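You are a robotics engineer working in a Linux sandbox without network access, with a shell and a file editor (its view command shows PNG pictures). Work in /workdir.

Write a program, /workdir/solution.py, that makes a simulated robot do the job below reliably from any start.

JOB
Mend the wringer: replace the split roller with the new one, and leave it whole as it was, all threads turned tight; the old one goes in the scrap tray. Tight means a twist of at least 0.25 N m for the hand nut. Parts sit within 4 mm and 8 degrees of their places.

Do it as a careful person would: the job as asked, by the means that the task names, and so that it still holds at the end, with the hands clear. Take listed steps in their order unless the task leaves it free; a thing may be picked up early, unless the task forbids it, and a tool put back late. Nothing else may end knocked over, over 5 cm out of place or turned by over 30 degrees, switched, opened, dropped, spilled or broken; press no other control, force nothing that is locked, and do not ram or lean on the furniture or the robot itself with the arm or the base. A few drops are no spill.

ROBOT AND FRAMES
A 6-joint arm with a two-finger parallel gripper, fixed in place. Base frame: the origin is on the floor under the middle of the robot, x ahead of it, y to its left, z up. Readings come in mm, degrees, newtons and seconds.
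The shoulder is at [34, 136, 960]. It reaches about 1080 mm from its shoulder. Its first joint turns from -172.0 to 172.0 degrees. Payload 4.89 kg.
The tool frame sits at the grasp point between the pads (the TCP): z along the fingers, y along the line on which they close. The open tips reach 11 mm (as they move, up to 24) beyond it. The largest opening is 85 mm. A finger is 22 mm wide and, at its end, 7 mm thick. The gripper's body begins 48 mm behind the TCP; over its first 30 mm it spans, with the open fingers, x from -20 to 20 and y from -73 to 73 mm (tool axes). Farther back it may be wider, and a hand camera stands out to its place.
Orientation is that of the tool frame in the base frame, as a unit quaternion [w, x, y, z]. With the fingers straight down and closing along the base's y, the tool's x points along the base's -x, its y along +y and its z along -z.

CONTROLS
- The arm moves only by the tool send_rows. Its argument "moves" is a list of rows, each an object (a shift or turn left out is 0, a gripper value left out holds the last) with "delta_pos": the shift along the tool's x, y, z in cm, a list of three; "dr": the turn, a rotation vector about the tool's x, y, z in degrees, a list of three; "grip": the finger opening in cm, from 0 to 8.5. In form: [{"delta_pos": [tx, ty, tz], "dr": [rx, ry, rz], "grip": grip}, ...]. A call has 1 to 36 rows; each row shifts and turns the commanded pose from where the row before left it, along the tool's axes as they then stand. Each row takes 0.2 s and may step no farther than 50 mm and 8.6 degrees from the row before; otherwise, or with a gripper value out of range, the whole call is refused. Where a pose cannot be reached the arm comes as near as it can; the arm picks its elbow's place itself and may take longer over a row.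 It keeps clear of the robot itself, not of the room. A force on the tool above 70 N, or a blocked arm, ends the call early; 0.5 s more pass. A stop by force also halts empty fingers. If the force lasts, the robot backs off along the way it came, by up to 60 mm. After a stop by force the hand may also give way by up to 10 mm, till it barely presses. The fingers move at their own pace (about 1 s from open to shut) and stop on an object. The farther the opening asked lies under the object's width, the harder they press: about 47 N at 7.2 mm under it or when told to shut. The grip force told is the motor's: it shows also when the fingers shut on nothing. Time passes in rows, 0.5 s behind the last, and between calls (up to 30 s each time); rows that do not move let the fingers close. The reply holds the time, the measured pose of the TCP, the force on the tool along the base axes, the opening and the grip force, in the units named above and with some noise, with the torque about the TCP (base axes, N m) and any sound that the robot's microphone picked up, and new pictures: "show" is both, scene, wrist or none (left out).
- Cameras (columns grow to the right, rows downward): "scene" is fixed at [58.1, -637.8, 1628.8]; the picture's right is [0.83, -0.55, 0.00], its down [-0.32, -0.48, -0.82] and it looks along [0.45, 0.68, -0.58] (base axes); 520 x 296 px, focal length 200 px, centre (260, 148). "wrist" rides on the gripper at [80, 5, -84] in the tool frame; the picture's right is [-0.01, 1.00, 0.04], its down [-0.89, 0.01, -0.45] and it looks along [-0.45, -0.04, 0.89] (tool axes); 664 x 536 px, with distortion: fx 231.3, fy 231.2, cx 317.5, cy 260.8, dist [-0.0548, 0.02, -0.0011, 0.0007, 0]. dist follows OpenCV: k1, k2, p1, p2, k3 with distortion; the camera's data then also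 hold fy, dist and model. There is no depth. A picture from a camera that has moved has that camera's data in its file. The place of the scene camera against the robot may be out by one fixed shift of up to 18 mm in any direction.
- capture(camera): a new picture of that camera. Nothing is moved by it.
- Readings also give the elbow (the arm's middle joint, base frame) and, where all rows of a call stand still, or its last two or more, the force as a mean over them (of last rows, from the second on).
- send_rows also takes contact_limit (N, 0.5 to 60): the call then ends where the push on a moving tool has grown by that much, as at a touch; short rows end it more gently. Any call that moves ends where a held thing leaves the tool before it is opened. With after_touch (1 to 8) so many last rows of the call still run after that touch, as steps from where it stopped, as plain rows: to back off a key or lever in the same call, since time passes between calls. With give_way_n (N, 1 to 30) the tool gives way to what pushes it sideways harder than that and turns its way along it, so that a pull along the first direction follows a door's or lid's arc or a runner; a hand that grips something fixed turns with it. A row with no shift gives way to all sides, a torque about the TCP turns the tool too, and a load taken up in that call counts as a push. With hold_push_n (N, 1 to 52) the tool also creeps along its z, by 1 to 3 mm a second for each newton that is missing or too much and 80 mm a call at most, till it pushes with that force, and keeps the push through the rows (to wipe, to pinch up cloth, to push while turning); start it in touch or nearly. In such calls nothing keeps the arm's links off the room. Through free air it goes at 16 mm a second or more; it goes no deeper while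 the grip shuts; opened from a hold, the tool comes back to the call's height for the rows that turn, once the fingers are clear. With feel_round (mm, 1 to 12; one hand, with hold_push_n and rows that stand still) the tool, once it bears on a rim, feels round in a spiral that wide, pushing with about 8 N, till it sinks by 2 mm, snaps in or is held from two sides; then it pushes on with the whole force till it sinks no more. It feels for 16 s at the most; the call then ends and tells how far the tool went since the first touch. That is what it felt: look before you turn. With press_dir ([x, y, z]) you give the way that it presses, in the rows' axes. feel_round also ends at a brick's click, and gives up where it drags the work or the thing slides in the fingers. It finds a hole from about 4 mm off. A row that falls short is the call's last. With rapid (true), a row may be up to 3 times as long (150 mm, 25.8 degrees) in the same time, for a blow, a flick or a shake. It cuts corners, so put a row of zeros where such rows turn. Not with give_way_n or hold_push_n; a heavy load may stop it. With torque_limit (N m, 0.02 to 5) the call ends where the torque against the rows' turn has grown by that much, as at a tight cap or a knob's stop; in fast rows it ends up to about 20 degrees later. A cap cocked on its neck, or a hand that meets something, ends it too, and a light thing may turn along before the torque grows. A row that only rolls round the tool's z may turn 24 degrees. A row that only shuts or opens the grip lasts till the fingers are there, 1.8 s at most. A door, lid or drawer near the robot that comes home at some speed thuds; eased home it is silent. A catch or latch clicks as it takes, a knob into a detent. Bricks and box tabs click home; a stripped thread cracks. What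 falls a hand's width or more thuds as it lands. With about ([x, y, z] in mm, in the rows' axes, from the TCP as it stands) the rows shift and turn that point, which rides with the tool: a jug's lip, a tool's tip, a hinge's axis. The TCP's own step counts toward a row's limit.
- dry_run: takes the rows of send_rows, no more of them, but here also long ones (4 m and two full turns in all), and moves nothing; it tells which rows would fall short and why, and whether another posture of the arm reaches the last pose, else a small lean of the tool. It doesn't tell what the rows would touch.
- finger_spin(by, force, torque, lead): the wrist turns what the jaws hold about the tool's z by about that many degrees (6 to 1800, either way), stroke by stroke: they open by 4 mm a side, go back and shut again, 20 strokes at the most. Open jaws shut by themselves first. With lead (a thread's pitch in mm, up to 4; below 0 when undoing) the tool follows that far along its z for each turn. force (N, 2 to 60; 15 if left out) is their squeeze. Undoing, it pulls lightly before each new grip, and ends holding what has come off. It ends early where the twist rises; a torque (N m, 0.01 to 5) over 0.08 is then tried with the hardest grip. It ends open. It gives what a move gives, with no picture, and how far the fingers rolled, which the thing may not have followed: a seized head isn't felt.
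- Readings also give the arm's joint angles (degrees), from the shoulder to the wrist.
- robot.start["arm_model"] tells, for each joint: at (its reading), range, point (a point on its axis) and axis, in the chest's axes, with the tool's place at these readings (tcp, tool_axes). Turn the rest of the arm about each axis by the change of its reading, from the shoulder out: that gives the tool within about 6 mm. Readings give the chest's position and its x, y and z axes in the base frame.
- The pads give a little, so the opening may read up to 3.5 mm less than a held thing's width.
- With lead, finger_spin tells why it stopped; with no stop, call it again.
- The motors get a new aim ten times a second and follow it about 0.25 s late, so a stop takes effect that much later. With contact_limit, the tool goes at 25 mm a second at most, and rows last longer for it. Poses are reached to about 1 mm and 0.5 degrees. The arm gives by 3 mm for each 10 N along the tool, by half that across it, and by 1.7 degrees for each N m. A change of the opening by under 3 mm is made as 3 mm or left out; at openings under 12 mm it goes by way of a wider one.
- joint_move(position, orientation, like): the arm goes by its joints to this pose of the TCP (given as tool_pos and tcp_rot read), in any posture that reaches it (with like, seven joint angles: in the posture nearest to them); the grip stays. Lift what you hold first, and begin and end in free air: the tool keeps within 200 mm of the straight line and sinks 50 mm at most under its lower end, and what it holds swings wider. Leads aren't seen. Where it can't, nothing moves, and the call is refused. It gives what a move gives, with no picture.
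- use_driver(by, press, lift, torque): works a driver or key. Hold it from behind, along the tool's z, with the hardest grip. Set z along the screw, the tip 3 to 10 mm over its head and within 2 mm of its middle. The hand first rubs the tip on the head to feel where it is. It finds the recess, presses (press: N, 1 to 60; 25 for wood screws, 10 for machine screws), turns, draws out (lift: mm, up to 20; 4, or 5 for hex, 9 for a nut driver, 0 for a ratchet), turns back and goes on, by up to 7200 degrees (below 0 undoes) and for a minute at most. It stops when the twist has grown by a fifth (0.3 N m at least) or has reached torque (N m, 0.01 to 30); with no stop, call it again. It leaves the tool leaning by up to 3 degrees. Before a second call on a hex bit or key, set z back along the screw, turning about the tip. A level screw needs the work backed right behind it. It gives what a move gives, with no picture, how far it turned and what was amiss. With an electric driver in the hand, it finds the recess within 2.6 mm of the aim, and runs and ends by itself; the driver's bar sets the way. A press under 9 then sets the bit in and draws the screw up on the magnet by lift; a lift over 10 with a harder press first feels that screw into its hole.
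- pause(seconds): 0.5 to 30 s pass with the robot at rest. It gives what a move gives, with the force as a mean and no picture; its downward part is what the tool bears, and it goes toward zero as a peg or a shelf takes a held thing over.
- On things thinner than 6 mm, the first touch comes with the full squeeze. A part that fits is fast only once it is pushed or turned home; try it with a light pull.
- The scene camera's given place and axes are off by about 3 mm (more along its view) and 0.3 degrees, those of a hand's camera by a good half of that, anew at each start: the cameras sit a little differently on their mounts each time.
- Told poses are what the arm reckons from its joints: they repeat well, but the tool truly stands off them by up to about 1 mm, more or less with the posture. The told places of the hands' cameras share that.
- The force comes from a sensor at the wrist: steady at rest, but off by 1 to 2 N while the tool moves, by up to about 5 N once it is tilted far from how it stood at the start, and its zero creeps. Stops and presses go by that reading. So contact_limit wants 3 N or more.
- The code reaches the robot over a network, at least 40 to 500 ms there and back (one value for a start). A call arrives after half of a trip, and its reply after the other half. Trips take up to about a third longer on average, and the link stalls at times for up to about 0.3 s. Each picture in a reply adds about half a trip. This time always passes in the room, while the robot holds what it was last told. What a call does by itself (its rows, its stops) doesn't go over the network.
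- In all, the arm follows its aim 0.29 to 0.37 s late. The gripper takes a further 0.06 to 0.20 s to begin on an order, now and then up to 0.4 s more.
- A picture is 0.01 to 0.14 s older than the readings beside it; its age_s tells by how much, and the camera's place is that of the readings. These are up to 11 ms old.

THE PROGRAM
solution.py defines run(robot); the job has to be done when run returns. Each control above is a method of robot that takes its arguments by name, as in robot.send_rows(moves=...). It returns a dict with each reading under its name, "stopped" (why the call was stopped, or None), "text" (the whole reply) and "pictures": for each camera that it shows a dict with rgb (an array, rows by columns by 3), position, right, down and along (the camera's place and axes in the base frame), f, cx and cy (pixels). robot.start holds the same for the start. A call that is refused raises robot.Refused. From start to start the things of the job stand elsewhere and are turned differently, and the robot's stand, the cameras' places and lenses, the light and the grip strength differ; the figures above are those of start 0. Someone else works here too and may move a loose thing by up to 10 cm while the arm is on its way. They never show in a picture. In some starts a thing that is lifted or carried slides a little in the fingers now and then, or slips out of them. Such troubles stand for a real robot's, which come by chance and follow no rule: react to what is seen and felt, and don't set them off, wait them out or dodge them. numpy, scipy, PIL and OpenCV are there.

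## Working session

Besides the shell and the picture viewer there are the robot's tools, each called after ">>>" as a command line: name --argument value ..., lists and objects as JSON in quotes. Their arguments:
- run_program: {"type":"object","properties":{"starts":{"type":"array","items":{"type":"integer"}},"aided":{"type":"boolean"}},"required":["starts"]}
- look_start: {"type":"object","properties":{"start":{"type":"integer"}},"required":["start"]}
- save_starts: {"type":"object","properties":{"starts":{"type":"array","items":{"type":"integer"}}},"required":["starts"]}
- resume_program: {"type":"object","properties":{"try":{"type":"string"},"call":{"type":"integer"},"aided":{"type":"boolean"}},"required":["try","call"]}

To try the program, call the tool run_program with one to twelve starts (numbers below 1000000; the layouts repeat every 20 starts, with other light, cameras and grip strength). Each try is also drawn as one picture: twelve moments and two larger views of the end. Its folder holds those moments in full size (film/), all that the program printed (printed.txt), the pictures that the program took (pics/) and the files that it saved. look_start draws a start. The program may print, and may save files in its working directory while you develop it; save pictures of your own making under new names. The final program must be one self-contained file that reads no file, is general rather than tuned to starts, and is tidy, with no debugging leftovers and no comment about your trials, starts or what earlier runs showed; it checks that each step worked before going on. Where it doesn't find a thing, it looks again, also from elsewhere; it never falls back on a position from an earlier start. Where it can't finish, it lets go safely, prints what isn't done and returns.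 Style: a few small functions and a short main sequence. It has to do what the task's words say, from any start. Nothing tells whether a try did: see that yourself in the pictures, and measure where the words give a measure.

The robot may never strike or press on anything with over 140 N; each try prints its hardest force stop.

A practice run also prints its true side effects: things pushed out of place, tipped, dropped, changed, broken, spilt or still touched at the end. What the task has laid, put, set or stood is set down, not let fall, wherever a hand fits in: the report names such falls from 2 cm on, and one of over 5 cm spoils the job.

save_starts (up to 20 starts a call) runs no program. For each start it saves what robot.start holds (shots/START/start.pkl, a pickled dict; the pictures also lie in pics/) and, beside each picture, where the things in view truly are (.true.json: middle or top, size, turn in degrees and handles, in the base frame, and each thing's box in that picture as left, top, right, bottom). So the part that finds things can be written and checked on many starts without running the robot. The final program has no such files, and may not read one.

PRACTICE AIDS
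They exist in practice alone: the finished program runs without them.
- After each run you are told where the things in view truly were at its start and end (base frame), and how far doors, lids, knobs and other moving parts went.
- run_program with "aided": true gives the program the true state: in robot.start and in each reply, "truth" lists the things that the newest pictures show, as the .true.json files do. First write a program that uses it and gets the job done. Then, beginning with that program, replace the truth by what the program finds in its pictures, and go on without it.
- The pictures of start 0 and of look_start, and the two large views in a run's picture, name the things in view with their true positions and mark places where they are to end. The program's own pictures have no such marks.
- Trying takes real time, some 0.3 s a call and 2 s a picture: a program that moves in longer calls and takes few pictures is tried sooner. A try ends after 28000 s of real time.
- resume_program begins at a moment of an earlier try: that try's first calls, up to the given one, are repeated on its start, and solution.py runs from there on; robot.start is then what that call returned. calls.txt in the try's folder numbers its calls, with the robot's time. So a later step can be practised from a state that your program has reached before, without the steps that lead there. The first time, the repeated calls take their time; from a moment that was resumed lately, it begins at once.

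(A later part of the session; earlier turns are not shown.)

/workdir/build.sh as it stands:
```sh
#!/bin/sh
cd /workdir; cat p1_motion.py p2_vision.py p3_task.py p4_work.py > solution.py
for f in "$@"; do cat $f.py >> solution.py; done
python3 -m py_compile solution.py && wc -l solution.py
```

```bash
cd /workdir && cat p2_vision.py
```

```text
# ---------------------------------------------------------------- shapes: lists of (surface, corners of a convex solid)

def box(x, y, z):
    return np.array(list(itertools.product(x, y, z)), float)


def drum(radius, ends, sides=24):
    angles = np.arange(sides) * 2 * np.pi / sides
    return np.array([[radius * np.cos(a), radius * np.sin(a), z] for z in ends for a in angles])


def posed(solids, pose, scale=1.0):
    return [(surface, apply(pose, corners * scale)) for surface, corners in solids]


def corners_of(solids):
    return np.vstack([corners for _, corners in solids])


def tip_length(opening):
    """How far the finger tips reach beyond the TCP."""
    return np.sqrt(57 ** 2 - (opening / 2 - 6) ** 2) - 32.6


def hand_shape(opening):
    tip, half = tip_length(opening), opening / 2
    finger = np.r_[box((-11, 11), (half, half + 8), (tip,)), box((-14, 14), (half, half + 27), (tip - 45,))]
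    links = np.r_[box((-20, 20), (half + 2, half + 34), (tip - 38,)), box((-20, 20), (5, half / 2 + 52), (-85,))]
    palm = np.r_[box((-20, 20), (-25, 25), (-48,)), box((-22, 22), (-40, 40), (-78,))]
    return [("dark", c) for c in (finger, finger * [1, -1, 1], links, links * [1, -1, 1], palm, drum(40, (-74, -90)))]


WRIST_SHAPE = [("dark", drum(45, (-90, -190), 12)), ("dark", drum(62, (-190, -300), 12)),
               ("dark", box((40, 110), (-30, 30), (-125, -68)))]

# The wringer's proportions; its size is measured. x runs along the rollers, z up from the table.
CHEEK_X, STUD_Y, STUD_TOP, BAR_TOP, TALLEST, PITCH = 124.5, 25.1, 227.0, 207.0, 270.0, 1.25
BASE = [("red", box((-144.6, 144.6), (-59.5, 59.5), (0, 9.5)))]
CHEEKS = [("red", box((116.3 * s, 132.7 * s), (-35, 35), (9.5, 189))) for s in (1, -1)]
STUDS = [("steel", drum(4, (189, top), 8) + [CHEEK_X * s, y * s, 0])
         for s in (1, -1) for y, top in ((STUD_Y, STUD_TOP), (-STUD_Y, 200))]
DRIVE = [("white", box((-116, 116), (-21, 21), (9.5, 92))), ("wood", box((133, 200), (-8, 8), (20, 78)))]
FRAME = BASE + CHEEKS + STUDS + DRIVE
ROLLER = apply(turn(Y * 90), drum(20.95, (-114.3, 114.3), 36))
AXLE = [("steel", apply(turn(Y * 90), drum(6, (-139.5, 139.5), 8)))]
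BAR = [("red", box((111.3 * s, 137.3 * s), (-36.4, 36.4), (0.5, 17))) for s in (1, -1)]
BAR += [("wood", box((-111.3, 111.3), (-15.7, 15.7), (1, 16.1)))]
NUT = [("white", drum(16.5, (6, 18))), ("wood", drum(7.3, (18, 18.4)))]
BLOCK = [("brass", box((-11, 11), (-9, 9), (0, 36)))]
BLOCK += [("brass", box((-18, 18), (10 * s, 13.5 * s), (16, 36))) for s in (1, -1)]
BLOCK += [("brass", drum(4, (36, 45), 8))]
SPRING = [("steel", drum(9, (0, 32)))]
TRAY = [("dark", box((-157, 157), (-54, 54), (4, 26)))]


# ---------------------------------------------------------------- pictures

def table_colour(rgb):
    """The colour of the bluish table top; all other colours are judged against it."""
    pixels = cv2.blur(rgb, (5, 5))[::3, ::3].reshape(-1, 3).astype(float) + 1
    pixels = pixels[(pixels[:, 2] > 70) & (pixels[:, 2] > 0.9 * pixels[:, 1])]
    if len(pixels) < 200:
        return np.array([130.0, 150.0, 170.0])
    blueness = pixels[:, 2] / pixels[:, 0]
    return np.median(pixels[blueness > 0.9 * np.percentile(blueness, 85)], axis=0)


def surfaces(image):
    red, green, blue = cv2.split(cv2.GaussianBlur(image, (0, 0), 0.8) + 0.02)
    warmth, hue = 1 - blue / red, (green - blue) / np.maximum(red - blue, 1e-3)
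    dark = (red < np.where(warmth > 0.14, 0.6, 0.2)) & (red - blue < 0.2)
    vivid = (warmth > 0.5) & ~dark
    table = (abs(warmth + 0.06) < 0.2) & (abs(2 * green / (red + blue) - 1) < 0.08) & ~dark
    yellowish = (hue >= 0.3) & (hue < 0.8) & ~dark
    return {"dark": dark, "table": table, "red": vivid & (hue < 0.3), "wood": vivid & yellowish,
            "brass": yellowish & (vivid | (warmth > 0.2) & (red < 0.95)),
            "white": (warmth > 0.14) & (warmth <= 0.5) & (red > 0.75),
            "steel": ndimage.binary_closing(~table & ~vivid, iterations=2)}


class View:
    """A picture, its camera's pose, a mask for each kind of surface and one for what is hidden."""

    def __init__(self, picture, mount=np.eye(4)):
        self.eye = shift(*picture["position"])
        self.eye[:3, :3] = np.transpose([picture["right"], picture["down"], picture["along"]])
        self.eye = self.eye @ mount
        self.focal = np.array([picture["f"], picture.get("fy", picture["f"])])
        self.centre = np.array([picture["cx"], picture["cy"]]) - 0.5
        self.distortion = np.array(picture.get("dist", np.zeros(5)), float)
        self.image = (picture["rgb"] / table_colour(picture["rgb"])).astype(np.float32)
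        self.mask = surfaces(self.image)
        self.hidden = np.zeros(self.image.shape[:2], bool)

    def hide(self, solids):
        self.hidden = self.hidden | ndimage.binary_dilation(self.paint(solids), iterations=2)
        self.mask = {surface: mask & ~self.hidden for surface, mask in self.mask.items()}

    def project(self, points, mount=np.eye(4)):
        local = apply(inverse(self.eye @ mount), points)
        depth = np.maximum(local[..., 2], 0.35 * length(local, axis=-1))
        x, y = local[..., 0] / depth, local[..., 1] / depth
        k1, k2, p1, p2, k3 = self.distortion
        r = x * x + y * y
        gain = 1 + r * (k1 + r * (k2 + r * k3)) + 2 * (p1 * y + p2 * x)
        return np.stack([x * gain + p2 * r, y * gain + p1 * r], -1) * self.focal + self.centre

    def on_plane(self, pixels, height):
        """Where the rays through the pixels meet a level plane."""
        flat = cv2.undistortPoints(((pixels - self.centre) / self.focal)[:, None], np.eye(3), self.distortion)
        rays = cv2.convertPointsToHomogeneous(flat)[:, 0] @ self.eye[:3, :3].T
        return place(self.eye) + rays * ((height - self.eye[2, 3]) / np.minimum(rays[:, 2:], -0.05))

    def outline(self, corners):
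        """Points round a convex solid's outline, each as two corners and its share of the way between them."""
        local = apply(inverse(self.eye), corners)
        ring = cv2.convexHull(np.float32(local[:, :2] / np.maximum(local[:, 2:], 5)), returnPoints=False).ravel()
        ring = np.r_[ring, ring[0]]
        run = np.r_[0, np.cumsum(length(np.diff(self.project(corners[ring]), axis=0), axis=1))]
        share, side = np.modf(np.interp(np.arange(0, run[-1] + 1e-6, 2.5), run, np.arange(len(ring))))
        side = np.minimum(side.astype(int), len(ring) - 2)
        return ring[side], ring[side + 1], share

    def paint(self, solids):
        canvas = np.zeros(self.image.shape[:2], np.uint8)
        for _, corners in solids:
            pixels = self.project(blend(corners, *self.outline(corners)))
            cv2.fillPoly(canvas, [np.int32(pixels * 16)], 1, shift=4)
        return canvas.view(bool)


def coverage(view, solids, mask):
    """The share of the solids' silhouette, as far as it is in sight, that the mask fills."""
    inside = view.paint(solids) & ~view.hidden
    return (mask & inside).sum() / max(inside.sum(), 1)


def agreement(view, solids):
    """How well the solids' silhouette matches what stands out from the table there."""
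    inside, thing = view.paint(solids) & ~view.hidden, ~(view.mask["table"] | view.hidden)
    near = cv2.dilate(np.uint8(inside), np.ones((15, 15))).view(bool)
    return (thing & inside).sum() / max((inside | thing & near).sum(), 1)


def sample(image, pixels):
    return cv2.remap(image.astype(np.float32), pixels.astype(np.float32), None, cv2.INTER_LINEAR)


def blend(corners, a, b, share):
    return corners[a.astype(int)] * (1 - share[:, None]) + corners[b.astype(int)] * share[:, None]


# ---------------------------------------------------------------- fitting shapes to pictures

def edge_points(view, solids, reach):
    """Looks across each solid's outline for its edge. Later solids hide earlier ones."""
    offsets = np.arange(-reach - 3, reach + 3.1, 0.5)
    first, in_sight, found = 0, 0, []
    for index, (surface, corners) in enumerate(solids):
        a, b, share = view.outline(corners)
        spots = view.project(blend(corners, a, b, share))
        along = view.project(blend(corners, a, b, share + 0.01)) - spots
        normals = along[:, ::-1] * [1, -1] / (length(along, axis=1)[:, None] + 1e-12)
        lines = spots[:, None] + offsets[:, None] * normals[:, None]
        covers = [s for i, s in enumerate(solids) if i > index or (i < index and s[0] == surface)]
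        seen = sample(~(view.hidden | view.paint(covers)), (spots + 2 * normals)[:, None])[:, 0] > 0.9
        own, other = sample(view.mask[surface], lines), sample(~(view.mask[surface] | view.hidden), lines)
        colour = sample(view.image, lines)
        slope = length(colour[:, 2:] - colour[:, :-2], axis=2)
        score = slope[:, 4:-4] * own[:, :-10] * other[:, 10:]
        rows, best = np.arange(len(spots))[:, None], score.argmax(1)[:, None] + 4 + np.arange(-2, 3)
        weight = slope[rows, best] ** 3 + 1e-12
        edges = spots + normals * ((weight * offsets[best + 1]).sum(1) / weight.sum(1))[:, None]
        found.append(np.c_[first + a, first + b, share, normals, edges][seen & (score.max(1) > 0.04)])
        first, in_sight = first + len(corners), in_sight + seen.sum()
    return np.vstack(found), in_sight


def nudge(values):
    return shift(*values[:3]) @ turn(values[3:6])


def fit_edges(views, shape, spread, reaches=(8, 4, 2), mount=lambda values: np.eye(4)):
    """Fits shape(values) to the edges seen, each value expected within its spread of zero.

    Returns the values and the share of the outline in sight that lies on an edge."""
    spread = np.array(spread, float)
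    values = np.zeros(len(spread))

    def misfit(values, edges):
        corners, gaps = corners_of(shape(values)), []
        for view, found in zip(views, edges):
            spots = view.project(blend(corners, *found[:, :3].T), mount(values))
            gaps.append(((spots - found[:, 5:]) * found[:, 3:5]).sum(1))
        return np.concatenate(gaps)

    def cost(change, values, edges, slack):
        gaps = misfit(values + change * spread, edges) / slack
        return np.r_[np.sign(gaps) * np.sqrt(np.log1p(gaps ** 2)) / 2, values / spread + change]

    for reach in reaches:
        edges, in_sight = zip(*(edge_points(view, shape(values), reach) for view in views))
        values = values + least_squares(cost, 0 * values, args=(values, edges, reach / 3), max_nfev=25).x * spread
    return values, (abs(misfit(values, edges)) < 1.5).sum() / max(sum(in_sight), 12)


def fit_pose(view, solids, pose, spread, reaches=(8, 4, 2)):
    values, quality = fit_edges([view], lambda v: posed(solids, pose @ nudge(v)), spread, reaches)
    return pose @ nudge(values), quality


def level_grid(frame, reach, cell):
    steps = np.arange(-reach, reach + 1, cell)
    return apply(frame, np.dstack(np.meshgrid(steps, steps) + (np.zeros((len(steps),) * 2),)))


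def footprint(solids, yaw, cell, margin=0.0):
    """The solids as seen from above, grown by a margin, on a grid with their origin in the middle."""
    half = int((length(corners_of(solids)[:, :2], axis=1).max() + 70) / cell)
    canvas = np.zeros((2 * half + 1,) * 2, np.uint8)
    for _, corners in posed(solids, turn(Z * yaw)):
        cv2.fillConvexPoly(canvas, cv2.convexHull(np.int32((corners[:, :2] / cell + half) * 16)), 1, shift=4)
    return ndimage.distance_transform_edt(canvas == 0) * cell <= margin


def table_top(view):
    """The part of the picture that the table spans."""
    labels, _ = ndimage.label(ndimage.binary_opening(view.mask["table"], iterations=3))
    sizes = np.r_[0, np.bincount(labels.ravel())[1:]]
    pixels, canvas = np.argwhere(sizes[labels] > 0.2 * sizes.max())[:, ::-1], np.zeros(labels.shape, np.uint8)
    return cv2.fillConvexPoly(canvas, cv2.convexHull(np.int32(pixels)), 1).view(bool) if len(pixels) else labels > 0


def likely_poses(view, mask, solids, height, count=4):
    """Level poses, at a height, where the mask fills the solids' footprint and bare table lies round it."""
    top = height + 0.7 * corners_of(solids)[:, 2].max() + 0.3 * corners_of(solids)[:, 2].min()
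    cell = (view.eye[2, 3] - top) / 130
    grid = level_grid(shift(*place(view.eye)[:2], top), 200 * cell, cell)
    pixels = view.project(grid)
    plan, clutter = sample(mask, pixels), sample(0.6 * mask + 0.7 * ~(view.mask["table"] | view.hidden), pixels)
    yaws, scores = np.arange(0, 180, 4 if np.ptp(corners_of(solids)[:, 0]) > 100 else 20), []
    for yaw in yaws:
        inside = footprint(solids, yaw, cell)
        rim = footprint(solids, yaw, cell, 16) & ~footprint(solids, yaw, cell, 5)
        scores.append(cv2.filter2D(plan, -1, inside / inside.sum()) - cv2.filter2D(clutter, -1, rim / rim.sum()))
    best, poses = np.max(scores, axis=0), []
    while len(poses) < count and best.max() > 0.3:
        cell = np.unravel_index(best.argmax(), best.shape)
        poses.append(level([*grid[cell][:2], height], yaws[np.argmax([score[cell] for score in scores])]))
        best[length(grid - grid[cell], axis=2) < max(25, np.ptp(corners_of(solids)[:, 0]) / 2)] = 0
    return poses


# ---------------------------------------------------------------- finding the wringer

def wringer_pixels(view):
    """The pixels of the patch of red and wood that has most red and borders on the table, or None."""
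    labels, count = ndimage.label(ndimage.binary_opening(view.mask["red"] | view.mask["wood"], iterations=2))
    by_table = ndimage.binary_dilation(ndimage.binary_opening(view.mask["table"], iterations=2), iterations=12)
    votes = np.bincount(labels[view.mask["red"] & by_table], minlength=count + 2)[1:]
    return np.argwhere(labels == votes.argmax() + 1)[:, ::-1] if votes.max() > 400 else None


def rough_wringer(views):
    """Pose and size of the wringer from how its shape covers the red and the wood in two views."""
    patches = [wringer_pixels(view) for view in views]
    if any(patch is None for patch in patches):
        raise Trouble("the wringer is not in sight")
    layers = [[view.on_plane(patch[::5], z) for view, patch in zip(views, patches)] for z in range(600, 1100, 10)]
    points = np.vstack(min(layers, key=lambda pair: length(pair[0].mean(0) - pair[1].mean(0))))
    middle = points.mean(0)
    yaw = bearing(np.linalg.svd(points - middle, full_matrices=False)[2][0])
    across = bearing(middle - HUB) - 90
    start = level(middle, across + wrap(yaw - across, 180))
    solids = BASE + CHEEKS + posed([("wood", ROLLER[::3])], shift(z=114)) + posed(BAR, shift(z=189))
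    gains = [{s: 1.0 * view.mask[s] - view.mask["table"] - 0.3 * view.mask["white"] for s in ("red", "wood")}
             for view in views]

    def frame(values):
        size = 1 + values[4] / 250
        return start @ level(values[:3], values[3] / 3) @ shift(z=-115 * size), size

    def loss(values):
        total = 0.0
        for view, gain in zip(views, gains):
            canvas = np.zeros(view.hidden.shape, np.uint8)
            for surface, corners in posed(solids, *frame(values)):
                hull = cv2.convexHull(np.int32(view.project(corners) * 16))
                cv2.fillConvexPoly(canvas, hull, 1 if surface == "red" else 2, shift=4)
            total -= gain["red"][canvas == 1].sum() + gain["wood"][canvas == 2].sum()
        return total

    values = np.zeros(5)
    for step in (25, -15, 8):
        options = {"initial_simplex": values + np.r_[np.zeros((1, 5)), step * np.eye(5)], "xatol": 0.5, "fatol": 20}
        values = minimize(loss, values, method="Nelder-Mead", options=options).x
    return frame(values)


def exact_wringer(views, frame, size):
    """Pose and size of the wringer, and the error of the hand camera's mount, from edges in several views."""
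    def pose_and_size(values):
        return frame @ level(values[6:9] - Z * 190 * values[10], values[9]), size + values[10]

    def shape(values):
        nuts = [posed(NUT[:1], shift(CHEEK_X * s, STUD_Y * s, 207.5 + rise)) for s, rise in zip((1, -1), values[11:])]
        return posed(BASE + posed(BAR, shift(z=189)) + nuts[0] + nuts[1], *pose_and_size(values))

    spread = [2, 2, 2.5, 0.2, 0.2, 0.2, 10, 10, 10, 4, 0.05, 0.7, 0.7]
    values, quality = fit_edges(views, shape, spread, (14, 8, 4, 2), nudge)
    return *pose_and_size(values), nudge(values), quality
```

```bash
cd /workdir && cat p3_task.py
```

```text
# ---------------------------------------------------------------- the parts

class Part:
    """A loose thing. `grips` are tool poses in its frame, `twins` the turns that leave it the same,
    `tumbles` the turns that lay it on another face. `pose` is None while its place is unknown."""

    def __init__(self, name, solids, size, home=None, grips=(), twins=(np.eye(4),), tumbles=(), extra=()):
        self.name, self.home, self.grips, self.twins, self.tumbles = name, home, grips, twins, tumbles
        self.solids, self.extra = posed(solids, np.eye(4), size), posed(extra, np.eye(4), size)
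        low, high = corners_of(self.solids).min(0), corners_of(self.solids).max(0)
        self.bottom, self.middle = min(0.0, low[2]), (low + high) / 2
        self.pose, self.fitted, self.fell = home, home is not None, False
        self.grip, self.width, self.rise, self.spring = None, 0.0, 0.0, None

    def use(self, grip):
        local = [apply(inverse(grip), corners) for _, corners in self.solids]
        self.grip = grip
        self.width = np.ptp(np.vstack([c for c in local if c[:, 0].min() < 15 and c[:, 0].max() > -15])[:, 1])

    def resting(self, point, rotation):
        """The pose in which the part, so turned, rests with its middle over the point."""
        pose = rotation @ shift(*-self.middle)
        return shift(*point - Z * apply(pose, corners_of(self.solids))[:, 2].min()) @ pose


def grips(width, points, depth, pitches=(0,), headings=(0,)):
    """Tool poses round one of the points, with the tips the depth below it; a pitch lowers the camera."""
    poses = []
    for pitch, point, heading in itertools.product(pitches, points, headings):
        beyond = (depth - 11 * abs(np.sin(np.radians(pitch)))) / np.cos(np.radians(pitch))
        poses.append(level(point, heading) @ DOWN @ turn(Y * -pitch) @ shift(z=beyond - tip_length(width)))
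    return poses


ALL_ROUND, ON_SIDE = [turn(Z * angle) for angle in range(0, 360, 30)], turn(Y * 90)


def make_nut(frame, size, side):
    return Part("hand nut", NUT, size, frame @ level(size * np.array([CHEEK_X * side, STUD_Y * side, BAR_TOP])),
                grips(33 * size, [Z * 12 * size], 12 * size - 3.5, (0, 7, 12, 17)),
                ALL_ROUND, [ON_SIDE, ON_SIDE @ ON_SIDE])


def make_block(frame, size, side):
    """A block is carried with its spring standing on it."""
    block = Part("bearing block", BLOCK, size, frame @ level(size * np.array([CHEEK_X * side, 0, 120]), 90 * side),
                 grips(27 * size, [(-5, 0, 29 * size)], 7 * size, (0, 6, -6, 12, -12), (0, 180)),
                 tumbles=[ON_SIDE, ON_SIDE @ turn(Z * 90)], extra=posed(SPRING, shift(z=36)))
    block.spring = Part("spring", SPRING, size, None, grips(18 * size, [Z * 22 * size], 9 * size), ALL_ROUND, [ON_SIDE])
    return block


def make_bar(frame, size):
    """The bar is gripped off its middle, so that the camera sees one end of it."""
    holds = grips(31.5 * size, [(111 * size - 92, 0, 9 * size)], 9 * size - 3, (0, 8, -8))
    return Part("top bar", BAR, size, frame @ shift(z=189 * size),
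                [turn(Z * end) @ hold for hold in holds for end in (0, 180)])


def make_roller(frame, size, name, surface):
    return Part(name, [(surface, ROLLER)], size, frame @ shift(z=114 * size),
                grips(42 * size, np.outer((0, 20, -20, 40), X), 12 * size, (0, -10, 10, -20, -30, -40)),
                [turn(Z * end) @ turn(X * roll) for roll in (0, 12, -12, 24, -24, 36, -36) for end in (0, 180)],
                extra=AXLE)


# ---------------------------------------------------------------- the workplace

class Bench:
    """What the robot knows of its workplace, and its means of looking at it."""

    def __init__(self, robot):
        self.robot, self.arm = robot, Arm(robot)
        self.camera = inverse(self.arm.pose) @ View(robot.start["pictures"]["wrist"]).eye
        self.mount, self.safe_height, self.held = np.eye(4), HUB[2] + 230, None

    def set_wringer(self, frame, size):
        self.frame, self.size, self.table = frame, size, frame[2, 3]
        self.safe_height = self.table + TALLEST * size + 65
        self.nuts = [make_nut(frame, size, side) for side in (1, -1)]
        self.blocks = [make_block(frame, size, side) for side in (1, -1)]
        self.bar, self.tray = make_bar(frame, size), Part("scrap tray", TRAY, size)
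        self.old = make_roller(frame, size, "split roller", "wood")
        self.new = make_roller(frame, size, "new roller", "white")
        self.new.pose, self.new.fitted = None, False
        self.parts = [self.tray, self.bar, self.old, self.new] + self.blocks + self.nuts

    def surroundings(self, part):
        """The solids of all else that is known to stand about."""
        ignored = (part, self.held, self.tray if part is self.old else None)
        others = [p for p in self.parts if p not in ignored and p.pose is not None]
        return posed(FRAME, self.frame, self.size) + [s for p in others for s in posed(p.solids + p.extra, p.pose)]

    def travel(self, pose, opening=None):
        self.arm.travel(pose, self.safe_height, opening)

    def look(self):
        view = View(self.robot.capture(camera="wrist")["pictures"]["wrist"], self.mount)
        view.hide(posed(hand_shape(self.arm.width), self.arm.pose))
        return view

    def look_at(self, target, distance, heading=None):
        """A view of the target from above, past what the hand holds, leaning outward as far as the arm needs."""
        sight = turn([28 if self.held else 0, -15, 0])[:3, 2]
        inward = unit((HUB - target) * [1, 1, 0])
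        upright = turn(Z * (bearing(inward) if heading is None else heading)) @ DOWN
        for lean, back in itertools.product(range(0, 50, 5), range(distance, distance + 300, 20)):
            pose = shift(*target) @ turn(np.cross(Z, inward) * lean) @ upright
            pose = pose @ shift(*-sight * back - place(self.camera))
            if pose[2, 3] > self.safe_height - (0 if self.held else 35) and reachable(pose):
                self.travel(pose, None if self.held else 85)
                view = self.look()
                if self.held:
                    view.hide(posed(self.held.solids + self.held.extra, self.arm.pose @ inverse(self.held.grip), 1.1))
                return view
        raise Trouble("a place can't be looked at")


def sight_wringer(bench):
    """Sweeps the hand camera round the robot until the wringer shows; returns a point near it."""
    for azimuth in (-20, 20, -60, 60, -100, 100):
        station = level(HUB, azimuth) @ level([480, 0, 280], 180) @ DOWN
        bench.arm.move(at_height(station, bench.arm.aim[2, 3]), station)
        view = bench.look()
        pixels = wringer_pixels(view)
        if pixels is not None:
            yield np.median(view.on_plane(pixels, HUB[2] - 100), axis=0)


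def measure_wringer(bench, spot):
    across = unit(np.cross(Z, spot - HUB))
    bench.set_wringer(*rough_wringer([bench.look_at(spot + across * side, 450) for side in (-90, 90)]))
    frame, size = bench.frame, bench.size
    views = [bench.look_at(apply(frame, size * np.array(target)), distance, yaw_of(frame) + heading)
             for target, distance, heading in (((0, -30, 0), 460, -90), ((85, -20, 200), 200, 0),
                                               ((0, 0, 200), 200, -90), ((-85, -20, 200), 200, -180))]
    frame, size, mount, quality = exact_wringer(views, frame, size)
    if quality < 0.45:
        raise Trouble("what is in sight is not the wringer")
    bench.mount = mount
    bench.set_wringer(frame, size)


def touch_wringer(bench):
    """Feels the top of the bar and corrects the heights that the camera gave."""
    top = bench.frame @ level(Z * (BAR_TOP * bench.size + tip_length(20)), -90) @ DOWN
    bench.travel(raised(top, 14), 20)
    if not bench.arm.feel(raised(top, -10), 4, 1.0):
        raise Trouble("the top bar is not where it was seen")
    error = bench.arm.pose[2, 3] - top[2, 3]
    bench.arm.move(raised(top, 30))
    bench.mount = inverse(bench.camera) @ shift(z=-error) @ bench.camera @ bench.mount
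    bench.set_wringer(raised(bench.frame, error), bench.size)


def survey(bench):
    for spot in sight_wringer(bench):
        bench.mount = np.eye(4)
        try:
            measure_wringer(bench, spot)
        except Trouble:
            continue
        return touch_wringer(bench)
    raise Trouble("the wringer was not found")


def guesses(bench, view, part):
    """Poses in which the part may lie in this view, the last known one first."""
    if part.pose is not None and not part.fell:
        yield part.pose if part.pose[2, 2] < 0.7 else level(place(part.pose), yaw_of(part.pose))
    mask = np.any([view.mask[surface] for surface, _ in part.solids + (part.extra if part.spring else [])], axis=0)
    for pose in likely_poses(view, mask & table_top(view), part.solids, bench.table - part.bottom):
        yield pose
        for tumble in part.tumbles if part.fell else ():
            spot = place(at_height(pose, bench.table))
            lying = [part.resting(spot, turn(Z * yaw) @ tumble) for yaw in range(0, 360, 20)]
            yield from sorted(lying, key=lambda p: -agreement(view, posed(part.solids, p)))[:2]


def recognise(bench, view, part):
    """The pose at which the part lies on the table in this view, or None."""
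    view.hide(bench.surroundings(part))
    best, found = 0.5, None
    for guess in guesses(bench, view, part):
        foot = shift(*apply(guess, part.middle))
        moved, quality = fit_pose(view, posed(part.solids, inverse(foot) @ guess), foot,
                                  [8, 8, 1 if part.tumbles else 3, 0.01, 0.01, 6], (12, 6, 3, 2))
        if quality > best:
            best, found = quality, moved @ inverse(foot) @ guess
        if best > 0.8 and not part.fell:
            break
    if found is not None and part.pose is not None and found[2, 2] > 0.7 and found[:3, 0] @ part.pose[:3, 0] < 0:
        return found @ turn(Z * 180)
    return found


def find(bench, part):
    """Looks for a part where it was last, then all over the table, until it shows near the middle of a view."""
    side = 1 if part in (bench.tray, bench.old) else -1
    spots = [apply(bench.frame, [x * side, y, 0]) for x, y in
             ((310, -30), (0, -170), (0, 200), (500, -30), (-310, -30), (280, -200), (-280, -200), (-500, -30))]
    for spot in ([] if part.pose is None else [place(at_height(part.pose, bench.table))]) + spots:
        pose = recognise(bench, bench.look_at(spot, 400), part)
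        if pose is not None and length(place(pose) - spot) > 140:
            pose = recognise(bench, bench.look_at(place(pose), 400), part)
        if pose is not None:
            part.pose = pose
            return
    raise Trouble(f"the {part.name} was not found")


def parking_spot(bench, part):
    """A free place for the part in front of the wringer that leaves room for the bar."""
    cell = 5
    grid = level_grid(bench.frame, 500, cell)
    x, y, _ = np.moveaxis(level_grid(np.eye(4), 500, cell), 2, 0)
    views = [bench.look_at(apply(bench.frame, [side, -190, 0]), 420) for side in (-90, 110)]
    free = np.any([sample(view.mask["table"], view.project(grid)) > 0.5 for view in views], axis=0)
    free = ndimage.binary_closing(free)
    for thing in [bench.bar, part] if part in bench.nuts else [part]:
        home = inverse(bench.frame) @ thing.home
        outline = footprint(thing.solids, yaw_of(home), cell)
        room = ndimage.distance_transform_edt(cv2.erode(np.uint8(free), np.uint8(outline))) * cell
        remoteness = np.hypot(x - home[0, 3], y + (260 if thing is bench.bar else 150))
        best = np.unravel_index(np.argmax((np.minimum(room, 45) - remoteness / 15) * (y < -130)), x.shape)
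        if room[best] < 20:
            raise Trouble(f"there is no room for the {thing.name}")
        reach = np.ptp(apply(home, corners_of(thing.solids)), axis=0) / 2
        free &= (abs(x - x[best]) > reach[0]) | (abs(y - y[best]) > reach[1])
    return level(grid[best] - Z * part.bottom, yaw_of(part.home))
```

```bash
cd /workdir && cat p4_work.py; cat dbg.py
```

```text
# ---------------------------------------------------------------- taking and placing

PLAY, SQUEEZE = 16.0, 7.0


@functools.cache
def hand_hulls(opening):
    """The faces of the hand's solids, and the corners of those behind the fingers."""
    hand = hand_shape(opening) + WRIST_SHAPE
    return [ConvexHull(corners).equations for _, corners in hand], corners_of(hand[2:])


def way_up(bench, part, pose):
    """How far the part has to rise from a pose to be free: in the wringer, until it clears the studs."""
    if pose[2, 3] < bench.table + 80 * bench.size:
        return 25.0
    return bench.table + STUD_TOP * bench.size + 8 - pose[2, 3] - part.bottom


def pose_judge(bench, part):
    """A function that picks, of the part's like poses, the one with most room for the hand, and tells how much."""
    share = np.linspace(0, 1, 12)[:, None]
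    points = np.vstack([a + share * (b - a) for _, corners in bench.surroundings(part)
                        for a, b in itertools.combinations(corners[::len(corners) // 8], 2)])
    easiest = posture(bench.arm.aim)[1] if bench.held else 0.0

    def room(pose):
        tool = pose @ part.grip
        if not reachable(tool, raised(tool, way_up(bench, part, pose) + 10)):
            return -1000.0
        hulls, corners = hand_hulls(round(part.width + PLAY))
        near = points[length((points - apply(tool, Z * -70))[:, :2], axis=1) < 150]
        local = np.vstack([apply(inverse(raised(tool, height)), near) for height in (0, 50)])
        gaps = [(local @ faces[:, :3].T + faces[:, 3]).max(1).min(initial=12) for faces in hulls]
        gap = min(*gaps, apply(tool, corners)[:, 2].min() - bench.table - 10)
        return gap - abs(posture(tool)[1] - easiest) / 100 - 10 * tool[2, 1] ** 2

    def best(poses):
        options = [pose @ twin for pose in poses for twin in (part.twins if pose[2, 2] > 0.7 else part.twins[:1])]
        return max(((room(pose), pose) for pose in options), key=lambda option: option[0])
    return best


def choose_grip(bench, part, goals, holds):
    """Settles on one of the holds that works both where the part is and at one of the goals."""
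    best, options = pose_judge(bench, part), []
    for rank, grip in enumerate(holds):
        part.use(grip)
        (here, pose), (there, _) = best([part.pose]), best(goals)
        awkward = 0.2 * rank + 15 * length((pose @ grip)[:2, 2]) + length(apply(inverse(grip), part.middle)[:2]) / 4
        options.append((here + there - awkward, min(here, there), pose, grip))
    _, least, part.pose, grip = max(options, key=lambda option: option[0])
    part.use(grip)
    if least < -8:
        raise Trouble(f"the hand can't get at the {part.name}")


def examine(bench, part, plan):
    """Goes over a part on the table with the grip of the plan and measures it; follows it if it has moved."""
    if part.pose is None or part.fell:
        find(bench, part)
    for _ in range(5):
        choose_grip(bench, part, *plan())
        expected = part.pose
        bench.travel(within_reach(raised(expected @ part.grip, 85)), part.width + PLAY + 10)
        view = bench.look()
        pose = recognise(bench, view, part)
        if pose is None:
            find(bench, part)
            continue
        part.pose = pose
        if length(apply(pose, part.middle) - apply(expected, part.middle)) < 8:
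            part.fell = False
            return view
    raise Trouble(f"the {part.name} does not stay in its place")


def holds(bench, part):
    return abs(bench.arm.width - part.width) < 4.5


def close_on(bench, part):
    bench.arm.grip(part.width - SQUEEZE)
    if not holds(bench, part):
        raise Trouble(f"the fingers missed the {part.name}")


def grasp(bench, part, target):
    bench.travel(raised(target, 35), part.width + PLAY)
    if bench.arm.feel(target, 8):
        raise Trouble(f"something is in the way of the {part.name}")
    close_on(bench, part)


def lift(bench, part):
    bench.held, part.fitted = part, False
    if bench.arm.feel(raised(bench.arm.aim, way_up(bench, part, part.pose)), 25):
        raise Trouble(f"the {part.name} did not come up")


def take(bench, part, goals, options):
    choose_grip(bench, part, goals, options)
    grasp(bench, part, part.pose @ part.grip)
    lift(bench, part)


def check_hold(bench, part):
    """Measures how the part sits in the fingers, as it may have slid."""
    if not holds(bench, part):
        raise Trouble(f"the {part.name} has left the fingers")
    view, expected, best = bench.look(), bench.arm.pose @ inverse(part.grip), 0.3
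    solids, pads = posed(part.solids, shift(z=-12) @ inverse(part.grip)), bench.arm.pose @ shift(z=12)
    for x, z in ((0, 0), (0, 8), (10, 0), (-10, 0)):
        moved, quality = fit_pose(view, solids, pads @ shift(x, 0, z), [3, 0.5, 3, 0.5, 2, 0.5], (20, 10, 5, 3))
        if quality > best + 0.12:
            best, part.grip = quality, inverse(moved @ inverse(pads) @ expected) @ bench.arm.pose
        if best > 0.65:
            break


def release(bench, part):
    bench.arm.grip(part.width + PLAY)
    bench.held = None
    bench.arm.move(raised(bench.arm.aim, 35))


def set_down(bench, part, goals):
    """Lowers the held part at one of the goals until it rests there."""
    _, goal = pose_judge(bench, part)(goals)
    bench.travel(raised(goal @ part.grip, 50))
    check_hold(bench, part)
    target = goal @ part.grip
    bench.arm.move(raised(target, 40))
    if bench.arm.feel(raised(target, 8), 8) or not bench.arm.feel(raised(target, -12), 4, 1.5):
        raise Trouble(f"the {part.name} did not come to rest")
    part.pose = goal
    release(bench, part)


def lower_in(bench, part):
    """Lowers the held part into its seat, trying round about where it is held up too high."""
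    _, seat = pose_judge(bench, part)([part.home])
    arm, way = bench.arm, way_up(bench, part, seat)
    bench.travel(raised(seat @ part.grip, way + 8))
    check_hold(bench, part)
    ring = [(np.cos(a), np.sin(a)) for a in np.radians([0, 180, 90, 270, 45, 225, 135, 315])]
    for x, y in [(0, 0)] + [np.multiply(side, radius) for radius in (2, 4) for side in ring]:
        target = seat @ shift(x, y) @ part.grip
        arm.move(raised(target, way))
        touched = arm.feel(raised(target, part.rise + 6), 12, 2.5) or arm.feel(raised(target, -8), 6, 1.5)
        height = arm.pose[2, 3] - target[2, 3]
        if not touched or not holds(bench, part):
            break
        if height < part.rise + 4:
            part.pose, part.fitted, part.rise = seat, True, height
            return release(bench, part)
        arm.move(raised(arm.aim, 7))
        way = height + 7
    raise Trouble(f"the {part.name} did not go into its place")


# ---------------------------------------------------------------- parts that have toppled

def lying_frame(part):
    """A level frame in the middle of a toppled part, with x toward its top, in the part's own frame."""
    lengthwise = part.pose[:3, 2] if part.pose[2, 2] > -0.7 else -part.pose[:3, 0]
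    return inverse(part.pose) @ level(apply(part.pose, part.middle), bearing(lengthwise))


def lying_grips(bench, part, pitches, headings):
    depth = min(apply(part.pose, part.middle)[2] - bench.table - 2, 10)
    return [lying_frame(part) @ grip for grip in grips(30, [0 * X], depth, pitches, headings)]


def plan_for(bench, part, goals):
    """The goals and grips for taking a part from the table, however it lies."""
    if part.pose[2, 2] > 0.7:
        return goals, part.grips
    return [part.pose], lying_grips(bench, part, (0, -15, 15, -30), (0, 180, 90, 270))


def tip_up(bench, part):
    """Lays a toppled part in a free place, top toward the robot, and there gives it a quarter turn."""
    spot = place(at_height(parking_spot(bench, part), bench.table))
    flat = turn(Z * bearing(HUB - spot)) @ turn(-rotation_of(lying_frame(part)))
    goals = [part.resting(spot, flat)]
    take(bench, part, goals, plan_for(bench, part, goals)[1])
    set_down(bench, part, goals)
    quarter = turn(np.cross(unit((HUB - spot) * [1, 1, 0]), Z) * 90)
    goals = [part.resting(spot, turn(Z * yaw) @ quarter @ flat) for yaw in (90, -90, 115, -115, 65, -65)]
    examine(bench, part, lambda: (goals, lying_grips(bench, part, (28,), (0,))))
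    take(bench, part, goals, lying_grips(bench, part, (28,), (0,)))
    set_down(bench, part, goals)


def make_ready(bench, part, goals):
    """Finds a part on the table, stands it up if it has toppled, and gives a bare block its spring back."""
    for _ in range(5):
        view = examine(bench, part, lambda: plan_for(bench, part, goals))
        if part.pose[2, 2] < 0.7:
            tip_up(bench, part)
        elif part.spring and is_bare(bench, view, part):
            put_spring_on(bench, part)
        else:
            return
    raise Trouble(f"the {part.name} could not be put right")


def is_bare(bench, view, block):
    coils = posed([("steel", drum(7, (40, 66), 12))], block.pose, bench.size)
    return coverage(view, coils, view.mask["steel"]) < 0.3


def put_spring_on(bench, block):
    spring = block.spring
    spring.home = block.pose @ shift(z=36 * bench.size)
    spring.pose, spring.fitted, spring.fell = block.pose, False, True
    persist(put_in, bench, spring)


# ---------------------------------------------------------------- the hand nuts

def hand_on(nut, heading, rise):
    return level(place(nut.home) + Z * rise, heading) @ nut.grip


def plan_strokes(nut):
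    """Takes the most upright grip that can turn the nut far enough; returns its headings, anticlockwise."""
    for grip in nut.grips:
        nut.use(grip)
        swing = posture(hand_on(nut, 0, 0))[0]
        runs = itertools.groupby(swing + np.arange(12, 349, 8), lambda heading: reachable(
            hand_on(nut, heading, 0), hand_on(nut, heading, 40)))
        headings = max((list(run) for fits, run in runs if fits), key=len, default=[])
        if len(headings) > 12:
            return headings
    raise Trouble("a hand nut is out of reach")


def stroke(arm, nut, headings, start, end, brisk=True, **limits):
    """Turns the hand about the stud; halfway it rises or sinks with the thread."""
    if brisk and nut.grip is nut.grips[0]:
        headings = headings[:-1:3] + headings[-1:]
    half = len(headings) // 2
    poses = [hand_on(nut, h, start) for h in headings[:half + 1]] + [hand_on(nut, h, end) for h in headings[half:]]
    return arm.follow(between(arm.aim, poses[0], 5, 8) + poses[1:], **limits)


def regrip(bench, nut, headings, rise):
    """Lets go of the nut, swings back to the first of the headings and grips it again."""
    bench.arm.grip(nut.width + PLAY)
    reached = np.argmin(abs(wrap(np.array(headings) - yaw_of(bench.arm.aim))))
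    if not stroke(bench.arm, nut, headings[reached::-1], rise, rise):
        raise Trouble("the hand was stopped at a nut")
    close_on(bench, nut)


def unscrew(bench, nut):
    """Undoes the nut until it follows a light pull; notes how far the thread took it up."""
    arm, headings = bench.arm, plan_strokes(nut)
    lead = PITCH * np.ptp(headings) / 360
    grasp(bench, nut, hand_on(nut, headings[0], 0))
    for rise in np.arange(lead, 16, lead):
        if not stroke(arm, nut, headings, rise - lead, rise):
            raise Trouble("a hand nut did not turn")
        if rise > 4 and not arm.feel(raised(arm.aim, 7), 6, 1.5):
            for either in bench.nuts:
                either.rise = either.rise if either.fitted and either.rise else max(either.rise, rise + 0.5)
            nut.pose = raised(nut.home, rise + 7)
            return lift(bench, nut)
        regrip(bench, nut, headings, rise)
    raise Trouble("a hand nut did not come off")


def takes_twist(arm, nut, headings, rise):
    """Turns the nut on in small steps and tells whether it holds against a firm twist."""
    for heading in headings[0] - np.arange(4, 90, 4):
        arm.follow(between(arm.aim, hand_on(nut, heading, rise), 1, 3))
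        if arm.torque[2] > 0.45:
            break
    return arm.torque[2] > 0.33


def tighten(bench, nut):
    arm, headings, rise = bench.arm, plan_strokes(nut)[::-1], nut.rise
    lead = PITCH * np.ptp(headings) / 360
    grasp(bench, nut, hand_on(nut, headings[0], rise))
    for _ in range(int((rise + 8) / lead)):
        lower = max(rise - lead, 0)
        if stroke(arm, nut, headings, rise, lower, lower > 1.2, torque_limit=0.17):
            rise = lower
        else:
            regrip(bench, nut, headings, rise)
            if takes_twist(arm, nut, headings, rise):
                return release(bench, nut)
        regrip(bench, nut, headings, rise)
    raise Trouble("a hand nut does not come tight")


# ---------------------------------------------------------------- the steps of the job

def fetch(bench, part, goals):
    """Takes a part into the hand, from the wringer or from the table."""
    if part.fitted and part in bench.nuts:
        return unscrew(bench, part)
    if not part.fitted:
        make_ready(bench, part, goals)
    take(bench, part, goals, part.grips)


def take_off(bench, part):
    if not part.fitted:
        return find(bench, part)
    goals = [parking_spot(bench, part)]
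    fetch(bench, part, goals)
    set_down(bench, part, goals)


def tray_places(bench):
    """Finds the tray and returns poses in which the roller lies within it."""
    find(bench, bench.tray)
    floor = at_height(bench.tray.pose, bench.table + 4 * bench.size - bench.old.bottom)
    return [floor @ level(X * along) for along in (0, 6, -6)]


def scrap(bench, roller):
    fetch(bench, roller, tray_places(bench))
    set_down(bench, roller, tray_places(bench))
    find(bench, roller)
    offset = place(inverse(tray_places(bench)[0]) @ roller.pose)
    if max(abs(offset[:2])) > 40 * bench.size:
        raise Trouble("the split roller is not in the tray")


def make_way(bench, block):
    """Slides the roller away from the block's seat, as the block would come down on its end."""
    roller = bench.new
    choose_grip(bench, roller, [roller.pose], roller.grips)
    grasp(bench, roller, roller.pose @ roller.grip)
    away = unit((place(roller.home) - place(block.home)) * [1, 1, 0])
    bench.arm.feel(shift(*away * 5) @ bench.arm.aim, 12, 1)
    release(bench, roller)


def put_in(bench, part):
    if part in bench.blocks:
        if part.fitted:
            take_off(bench, part)
        make_way(bench, part)
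    fetch(bench, part, [part.home])
    lower_in(bench, part)


def free_hand(bench, part):
    """After trouble: notes where a lost part went, or sets a held one down, and opens the hand."""
    arm, held = bench.arm, bench.held
    if held and holds(bench, held):
        arm.feel(raised(arm.aim, way_up(bench, held, arm.aim @ inverse(held.grip))), 25)
        return set_down(bench, held, [parking_spot(bench, held)])
    if held:
        last = arm.pose @ inverse(held.grip)
        held.fell = True
        held.fitted = held in bench.parts and length((place(last) - place(held.home))[:2]) < 12
        held.pose = held.home if held.fitted else level([*place(last)[:2], bench.table - held.bottom], yaw_of(last))
    elif part.fell:
        part.fitted = False
    bench.held = None
    arm.grip(arm.width + PLAY)
    arm.move(within_reach(raised(arm.aim, 35)))


def persist(step, bench, part):
    """Does a step, and after trouble does it afresh."""
    for attempt in range(5):
        try:
            if attempt:
                free_hand(bench, part)
            return step(bench, part)
        except (Trouble, bench.robot.Refused) as trouble:
            print("Trouble:", trouble)
    raise Trouble(f"the {part.name} could not be dealt with")


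def run(robot):
    bench, steps = Bench(robot), []
    try:
        survey(bench)
        steps += [(take_off, part) for part in bench.nuts + [bench.bar] + bench.blocks] + [(scrap, bench.old)]
        steps += [(put_in, part) for part in [bench.new] + bench.blocks + [bench.bar] + bench.nuts]
        steps += [(tighten, nut) for nut in bench.nuts[::-1]]
        while steps:
            persist(steps[0][0], bench, steps[0][1])
            steps.pop(0)
        bench.look_at(apply(bench.frame, [0, -30, 0]), 460)
    except (Trouble, robot.Refused) as trouble:
        print("Not done:", trouble)


# ================= DEBUG HOOKS
import time as _t, traceback as _tb
np.set_printoptions(precision=2, suppress=True, linewidth=220)
_L = open('log.txt', 'w'); _G = {'n': 0, 't': 0, 'truth': None, 'pic': 0, 'depth': 0}
def _log(*a):
    print('%4d %4.0f' % (_G['n'], _G['t']), ' ' * _G['depth'], *a, file=_L, flush=True)
def _p(P): return np.r_[place(P), rotation_of(P)].round(1)
class _R:
    def __init__(s, r): s.r = r; s.start = r.start; s.Refused = r.Refused; _G['truth'] = r.start.get('truth'); s.fix()
    def fix(s):
        if 'wrist' not in s.start.get('pictures', {}) or 'tool_pos' not in s.start: s.start = s.send_rows(moves=[{}], show='wrist')
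    def __getattr__(s, n):
        def f(**k):
            rep = getattr(s.r, n)(**k); _G['n'] += 1; _G['t'] = rep.get('time_s', _G['t'])
            if n == 'capture' and rep.get('truth'): _G['truth'] = rep['truth']
            if rep.get('stopped') and not any(w in rep['stopped'] for w in ('as much as was asked',)): _log('STOP', rep['stopped'], rep['width'])
            for line in rep['text'].splitlines():
                if any(w in line for w in ('sound', 'heard', 'short')): _log('TEXT', line[:200])
            return rep
        return f
def _true(pose):
    if not _G['truth']: return ''
    t = min(_G['truth'], key=lambda t: length((np.array(t.get('centre', t.get('top'))) - place(pose) - Z*9) * [1, 1, .7]))
    return '%s err %s yaw %.1f' % (t['name'], (place(pose) - t.get('centre', t.get('top'))).round(1), wrap(yaw_of(pose) - t.get('yaw', 0), 90))
def _wrap(name, show=None):
    f = globals()[name]
    def g(*a, **k):
        if not show: _log('>', name, *[x.name for x in a if isinstance(x, Part)])
        _G['depth'] += 1
        try: r = f(*a, **k)
        except Trouble as e: _log('TROUBLE', name, e); _G['failed'] = True; raise
        finally: _G['depth'] -= 1
        if show: show(r, *a, **k)
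        return r
    globals()[name] = g
def _draw(view, solids, col, im):
    for _, c in solids:
        for p in view.project(blend(c, *view.outline(c))): cv2.circle(im, tuple(np.int32(p * 16).tolist()), 8, col, -1, shift=4)
def _fit(r, view, solids, pose, *a):
    im = np.uint8(np.clip(view.image * [130, 150, 170], 0, 255))[:, :, ::-1].copy(); im[view.hidden, 0] = 120
    _draw(view, posed(solids, pose), (0, 0, 255), im); _draw(view, posed(solids, r[0]), (0, 255, 0), im)
    _G['pic'] += 1; cv2.imwrite('f%03d_%d.jpg' % (_G['n'], _G['pic']), im)
    _log('fit#%d' % _G['pic'], _p(inverse(pose) @ r[0]), 'q%.2f' % r[1], _true(r[0]))
_wrap('fit_pose', _fit)
def _wr(r, b, *a): _G['bench'] = b; _log('wringer k%.3f' % b.size, _true(b.bar.home), 'expect z', round(-9 * b.size, 1), _p(b.mount))
_wrap('measure_wringer', _wr); _wrap('touch_wringer', _wr)
_wrap('exact_wringer', lambda r, *a: _log('exact q%.2f' % r[3]))
_wrap('choose_grip', lambda r, b, p, *a: _log('grip', _p(p.grip @ DOWN), 'tool z', (p.pose @ p.grip)[:3, 2], np.round(posture(p.pose @ p.grip))))
_wrap('parking_spot', lambda r, b, p: _log('spot', place(inverse(b.frame) @ r)))
for _n in ('take_off', 'scrap', 'put_in', 'find', 'lower_in', 'tighten', 'set_down', 'free_hand', 'tip_up', 'put_spring_on'):
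    if _n in globals(): _wrap(_n)
_wrap('coverage', lambda r, *a: _log('coverage %.2f' % r))
_wrap('recognise', lambda r, b, v, p: _log('recognised', None if r is None else _p(r)))
_feel, _grip = Arm.feel, Arm.grip
def _f(s, pose, *a, **k):
    r = _feel(s, pose, *a, **k); _log('feel', a, r, (place(s.pose) - place(pose)).round(1), s.force, 'w', s.width); return r
def _g(s, o):
    tq = s.torque[2]; r = _grip(s, o)
    if o == 0 or abs(tq) > .15: _log('grip', round(o), r, s.force, 'tq before', tq)
    return r
Arm.feel, Arm.grip = _f, _g
import pickle as _pk, base64 as _b64
def _save(name):
    f = globals()[name]
    def g(*a):
        b = next(x for x in a if isinstance(x, Bench))
        if _G['depth'] == 0: _pk.dump(({k: v for k, v in vars(b).items() if k in ('frame', 'size', 'mount')}, [{k: v for k, v in vars(p).items() if k in ('pose', 'home', 'fitted', 'rise', 'fell')} for p in b.parts + [b.tray]]), open('state%d.pkl' % _G['n'], 'wb'))
        return f(*a)
    globals()[name] = g
for _n in ('take_off', 'scrap', 'put_in', 'tighten'): _save(_n)
def _restore(robot, text):
    d, ps = _pk.loads(_b64.b64decode(text)); b = _G['bench'] = Bench(robot); b.mount = d['mount']; b.set_wringer(d['frame'], d['size'])
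    for p, v in zip(b.parts + [b.tray], ps): vars(p).update(v)
    return b
_run = run
def run(robot):
    t0 = _t.time()
    try: _run(_R(robot))
    except Exception: _log(_tb.format_exc()); print(_tb.format_exc()[-600:])
    if _G.get('failed'):
        try:
            b = _G['bench']; b.look(); b.arm.move(raised(b.arm.aim, 60)); b.held = None if b.arm.width < 10 else b.held
            b.look_at(apply(b.frame, [0, -100, 0]), 460); robot.capture(camera='scene')
        except Exception as e: _log('post', e)
    _log('END real %.0f cpu %.0f' % (_t.time() - t0, _t.process_time()))
```

```bash
cd /workdir && ./build.sh && (python3 -m pyflakes solution.py || true); ./build.sh dbg; ls runs | tail -30; nproc
```

```text
1125 solution.py
1212 solution.py
009_start19
009_start3
009_start4
009_start5
009_start7
009_start8
010_start0
011_start0
012_start0
013_start1
013_start10
013_start3
013_start4
013_start5
013_start8
014_start1
014_start11
014_start14
014_start15
014_start16
014_start17
014_start18
014_start2
014_start3
014_start6
014_start7
014_start8
015_start5
016_start5
017_start5
2
python3.13: No module named pyflakes
```

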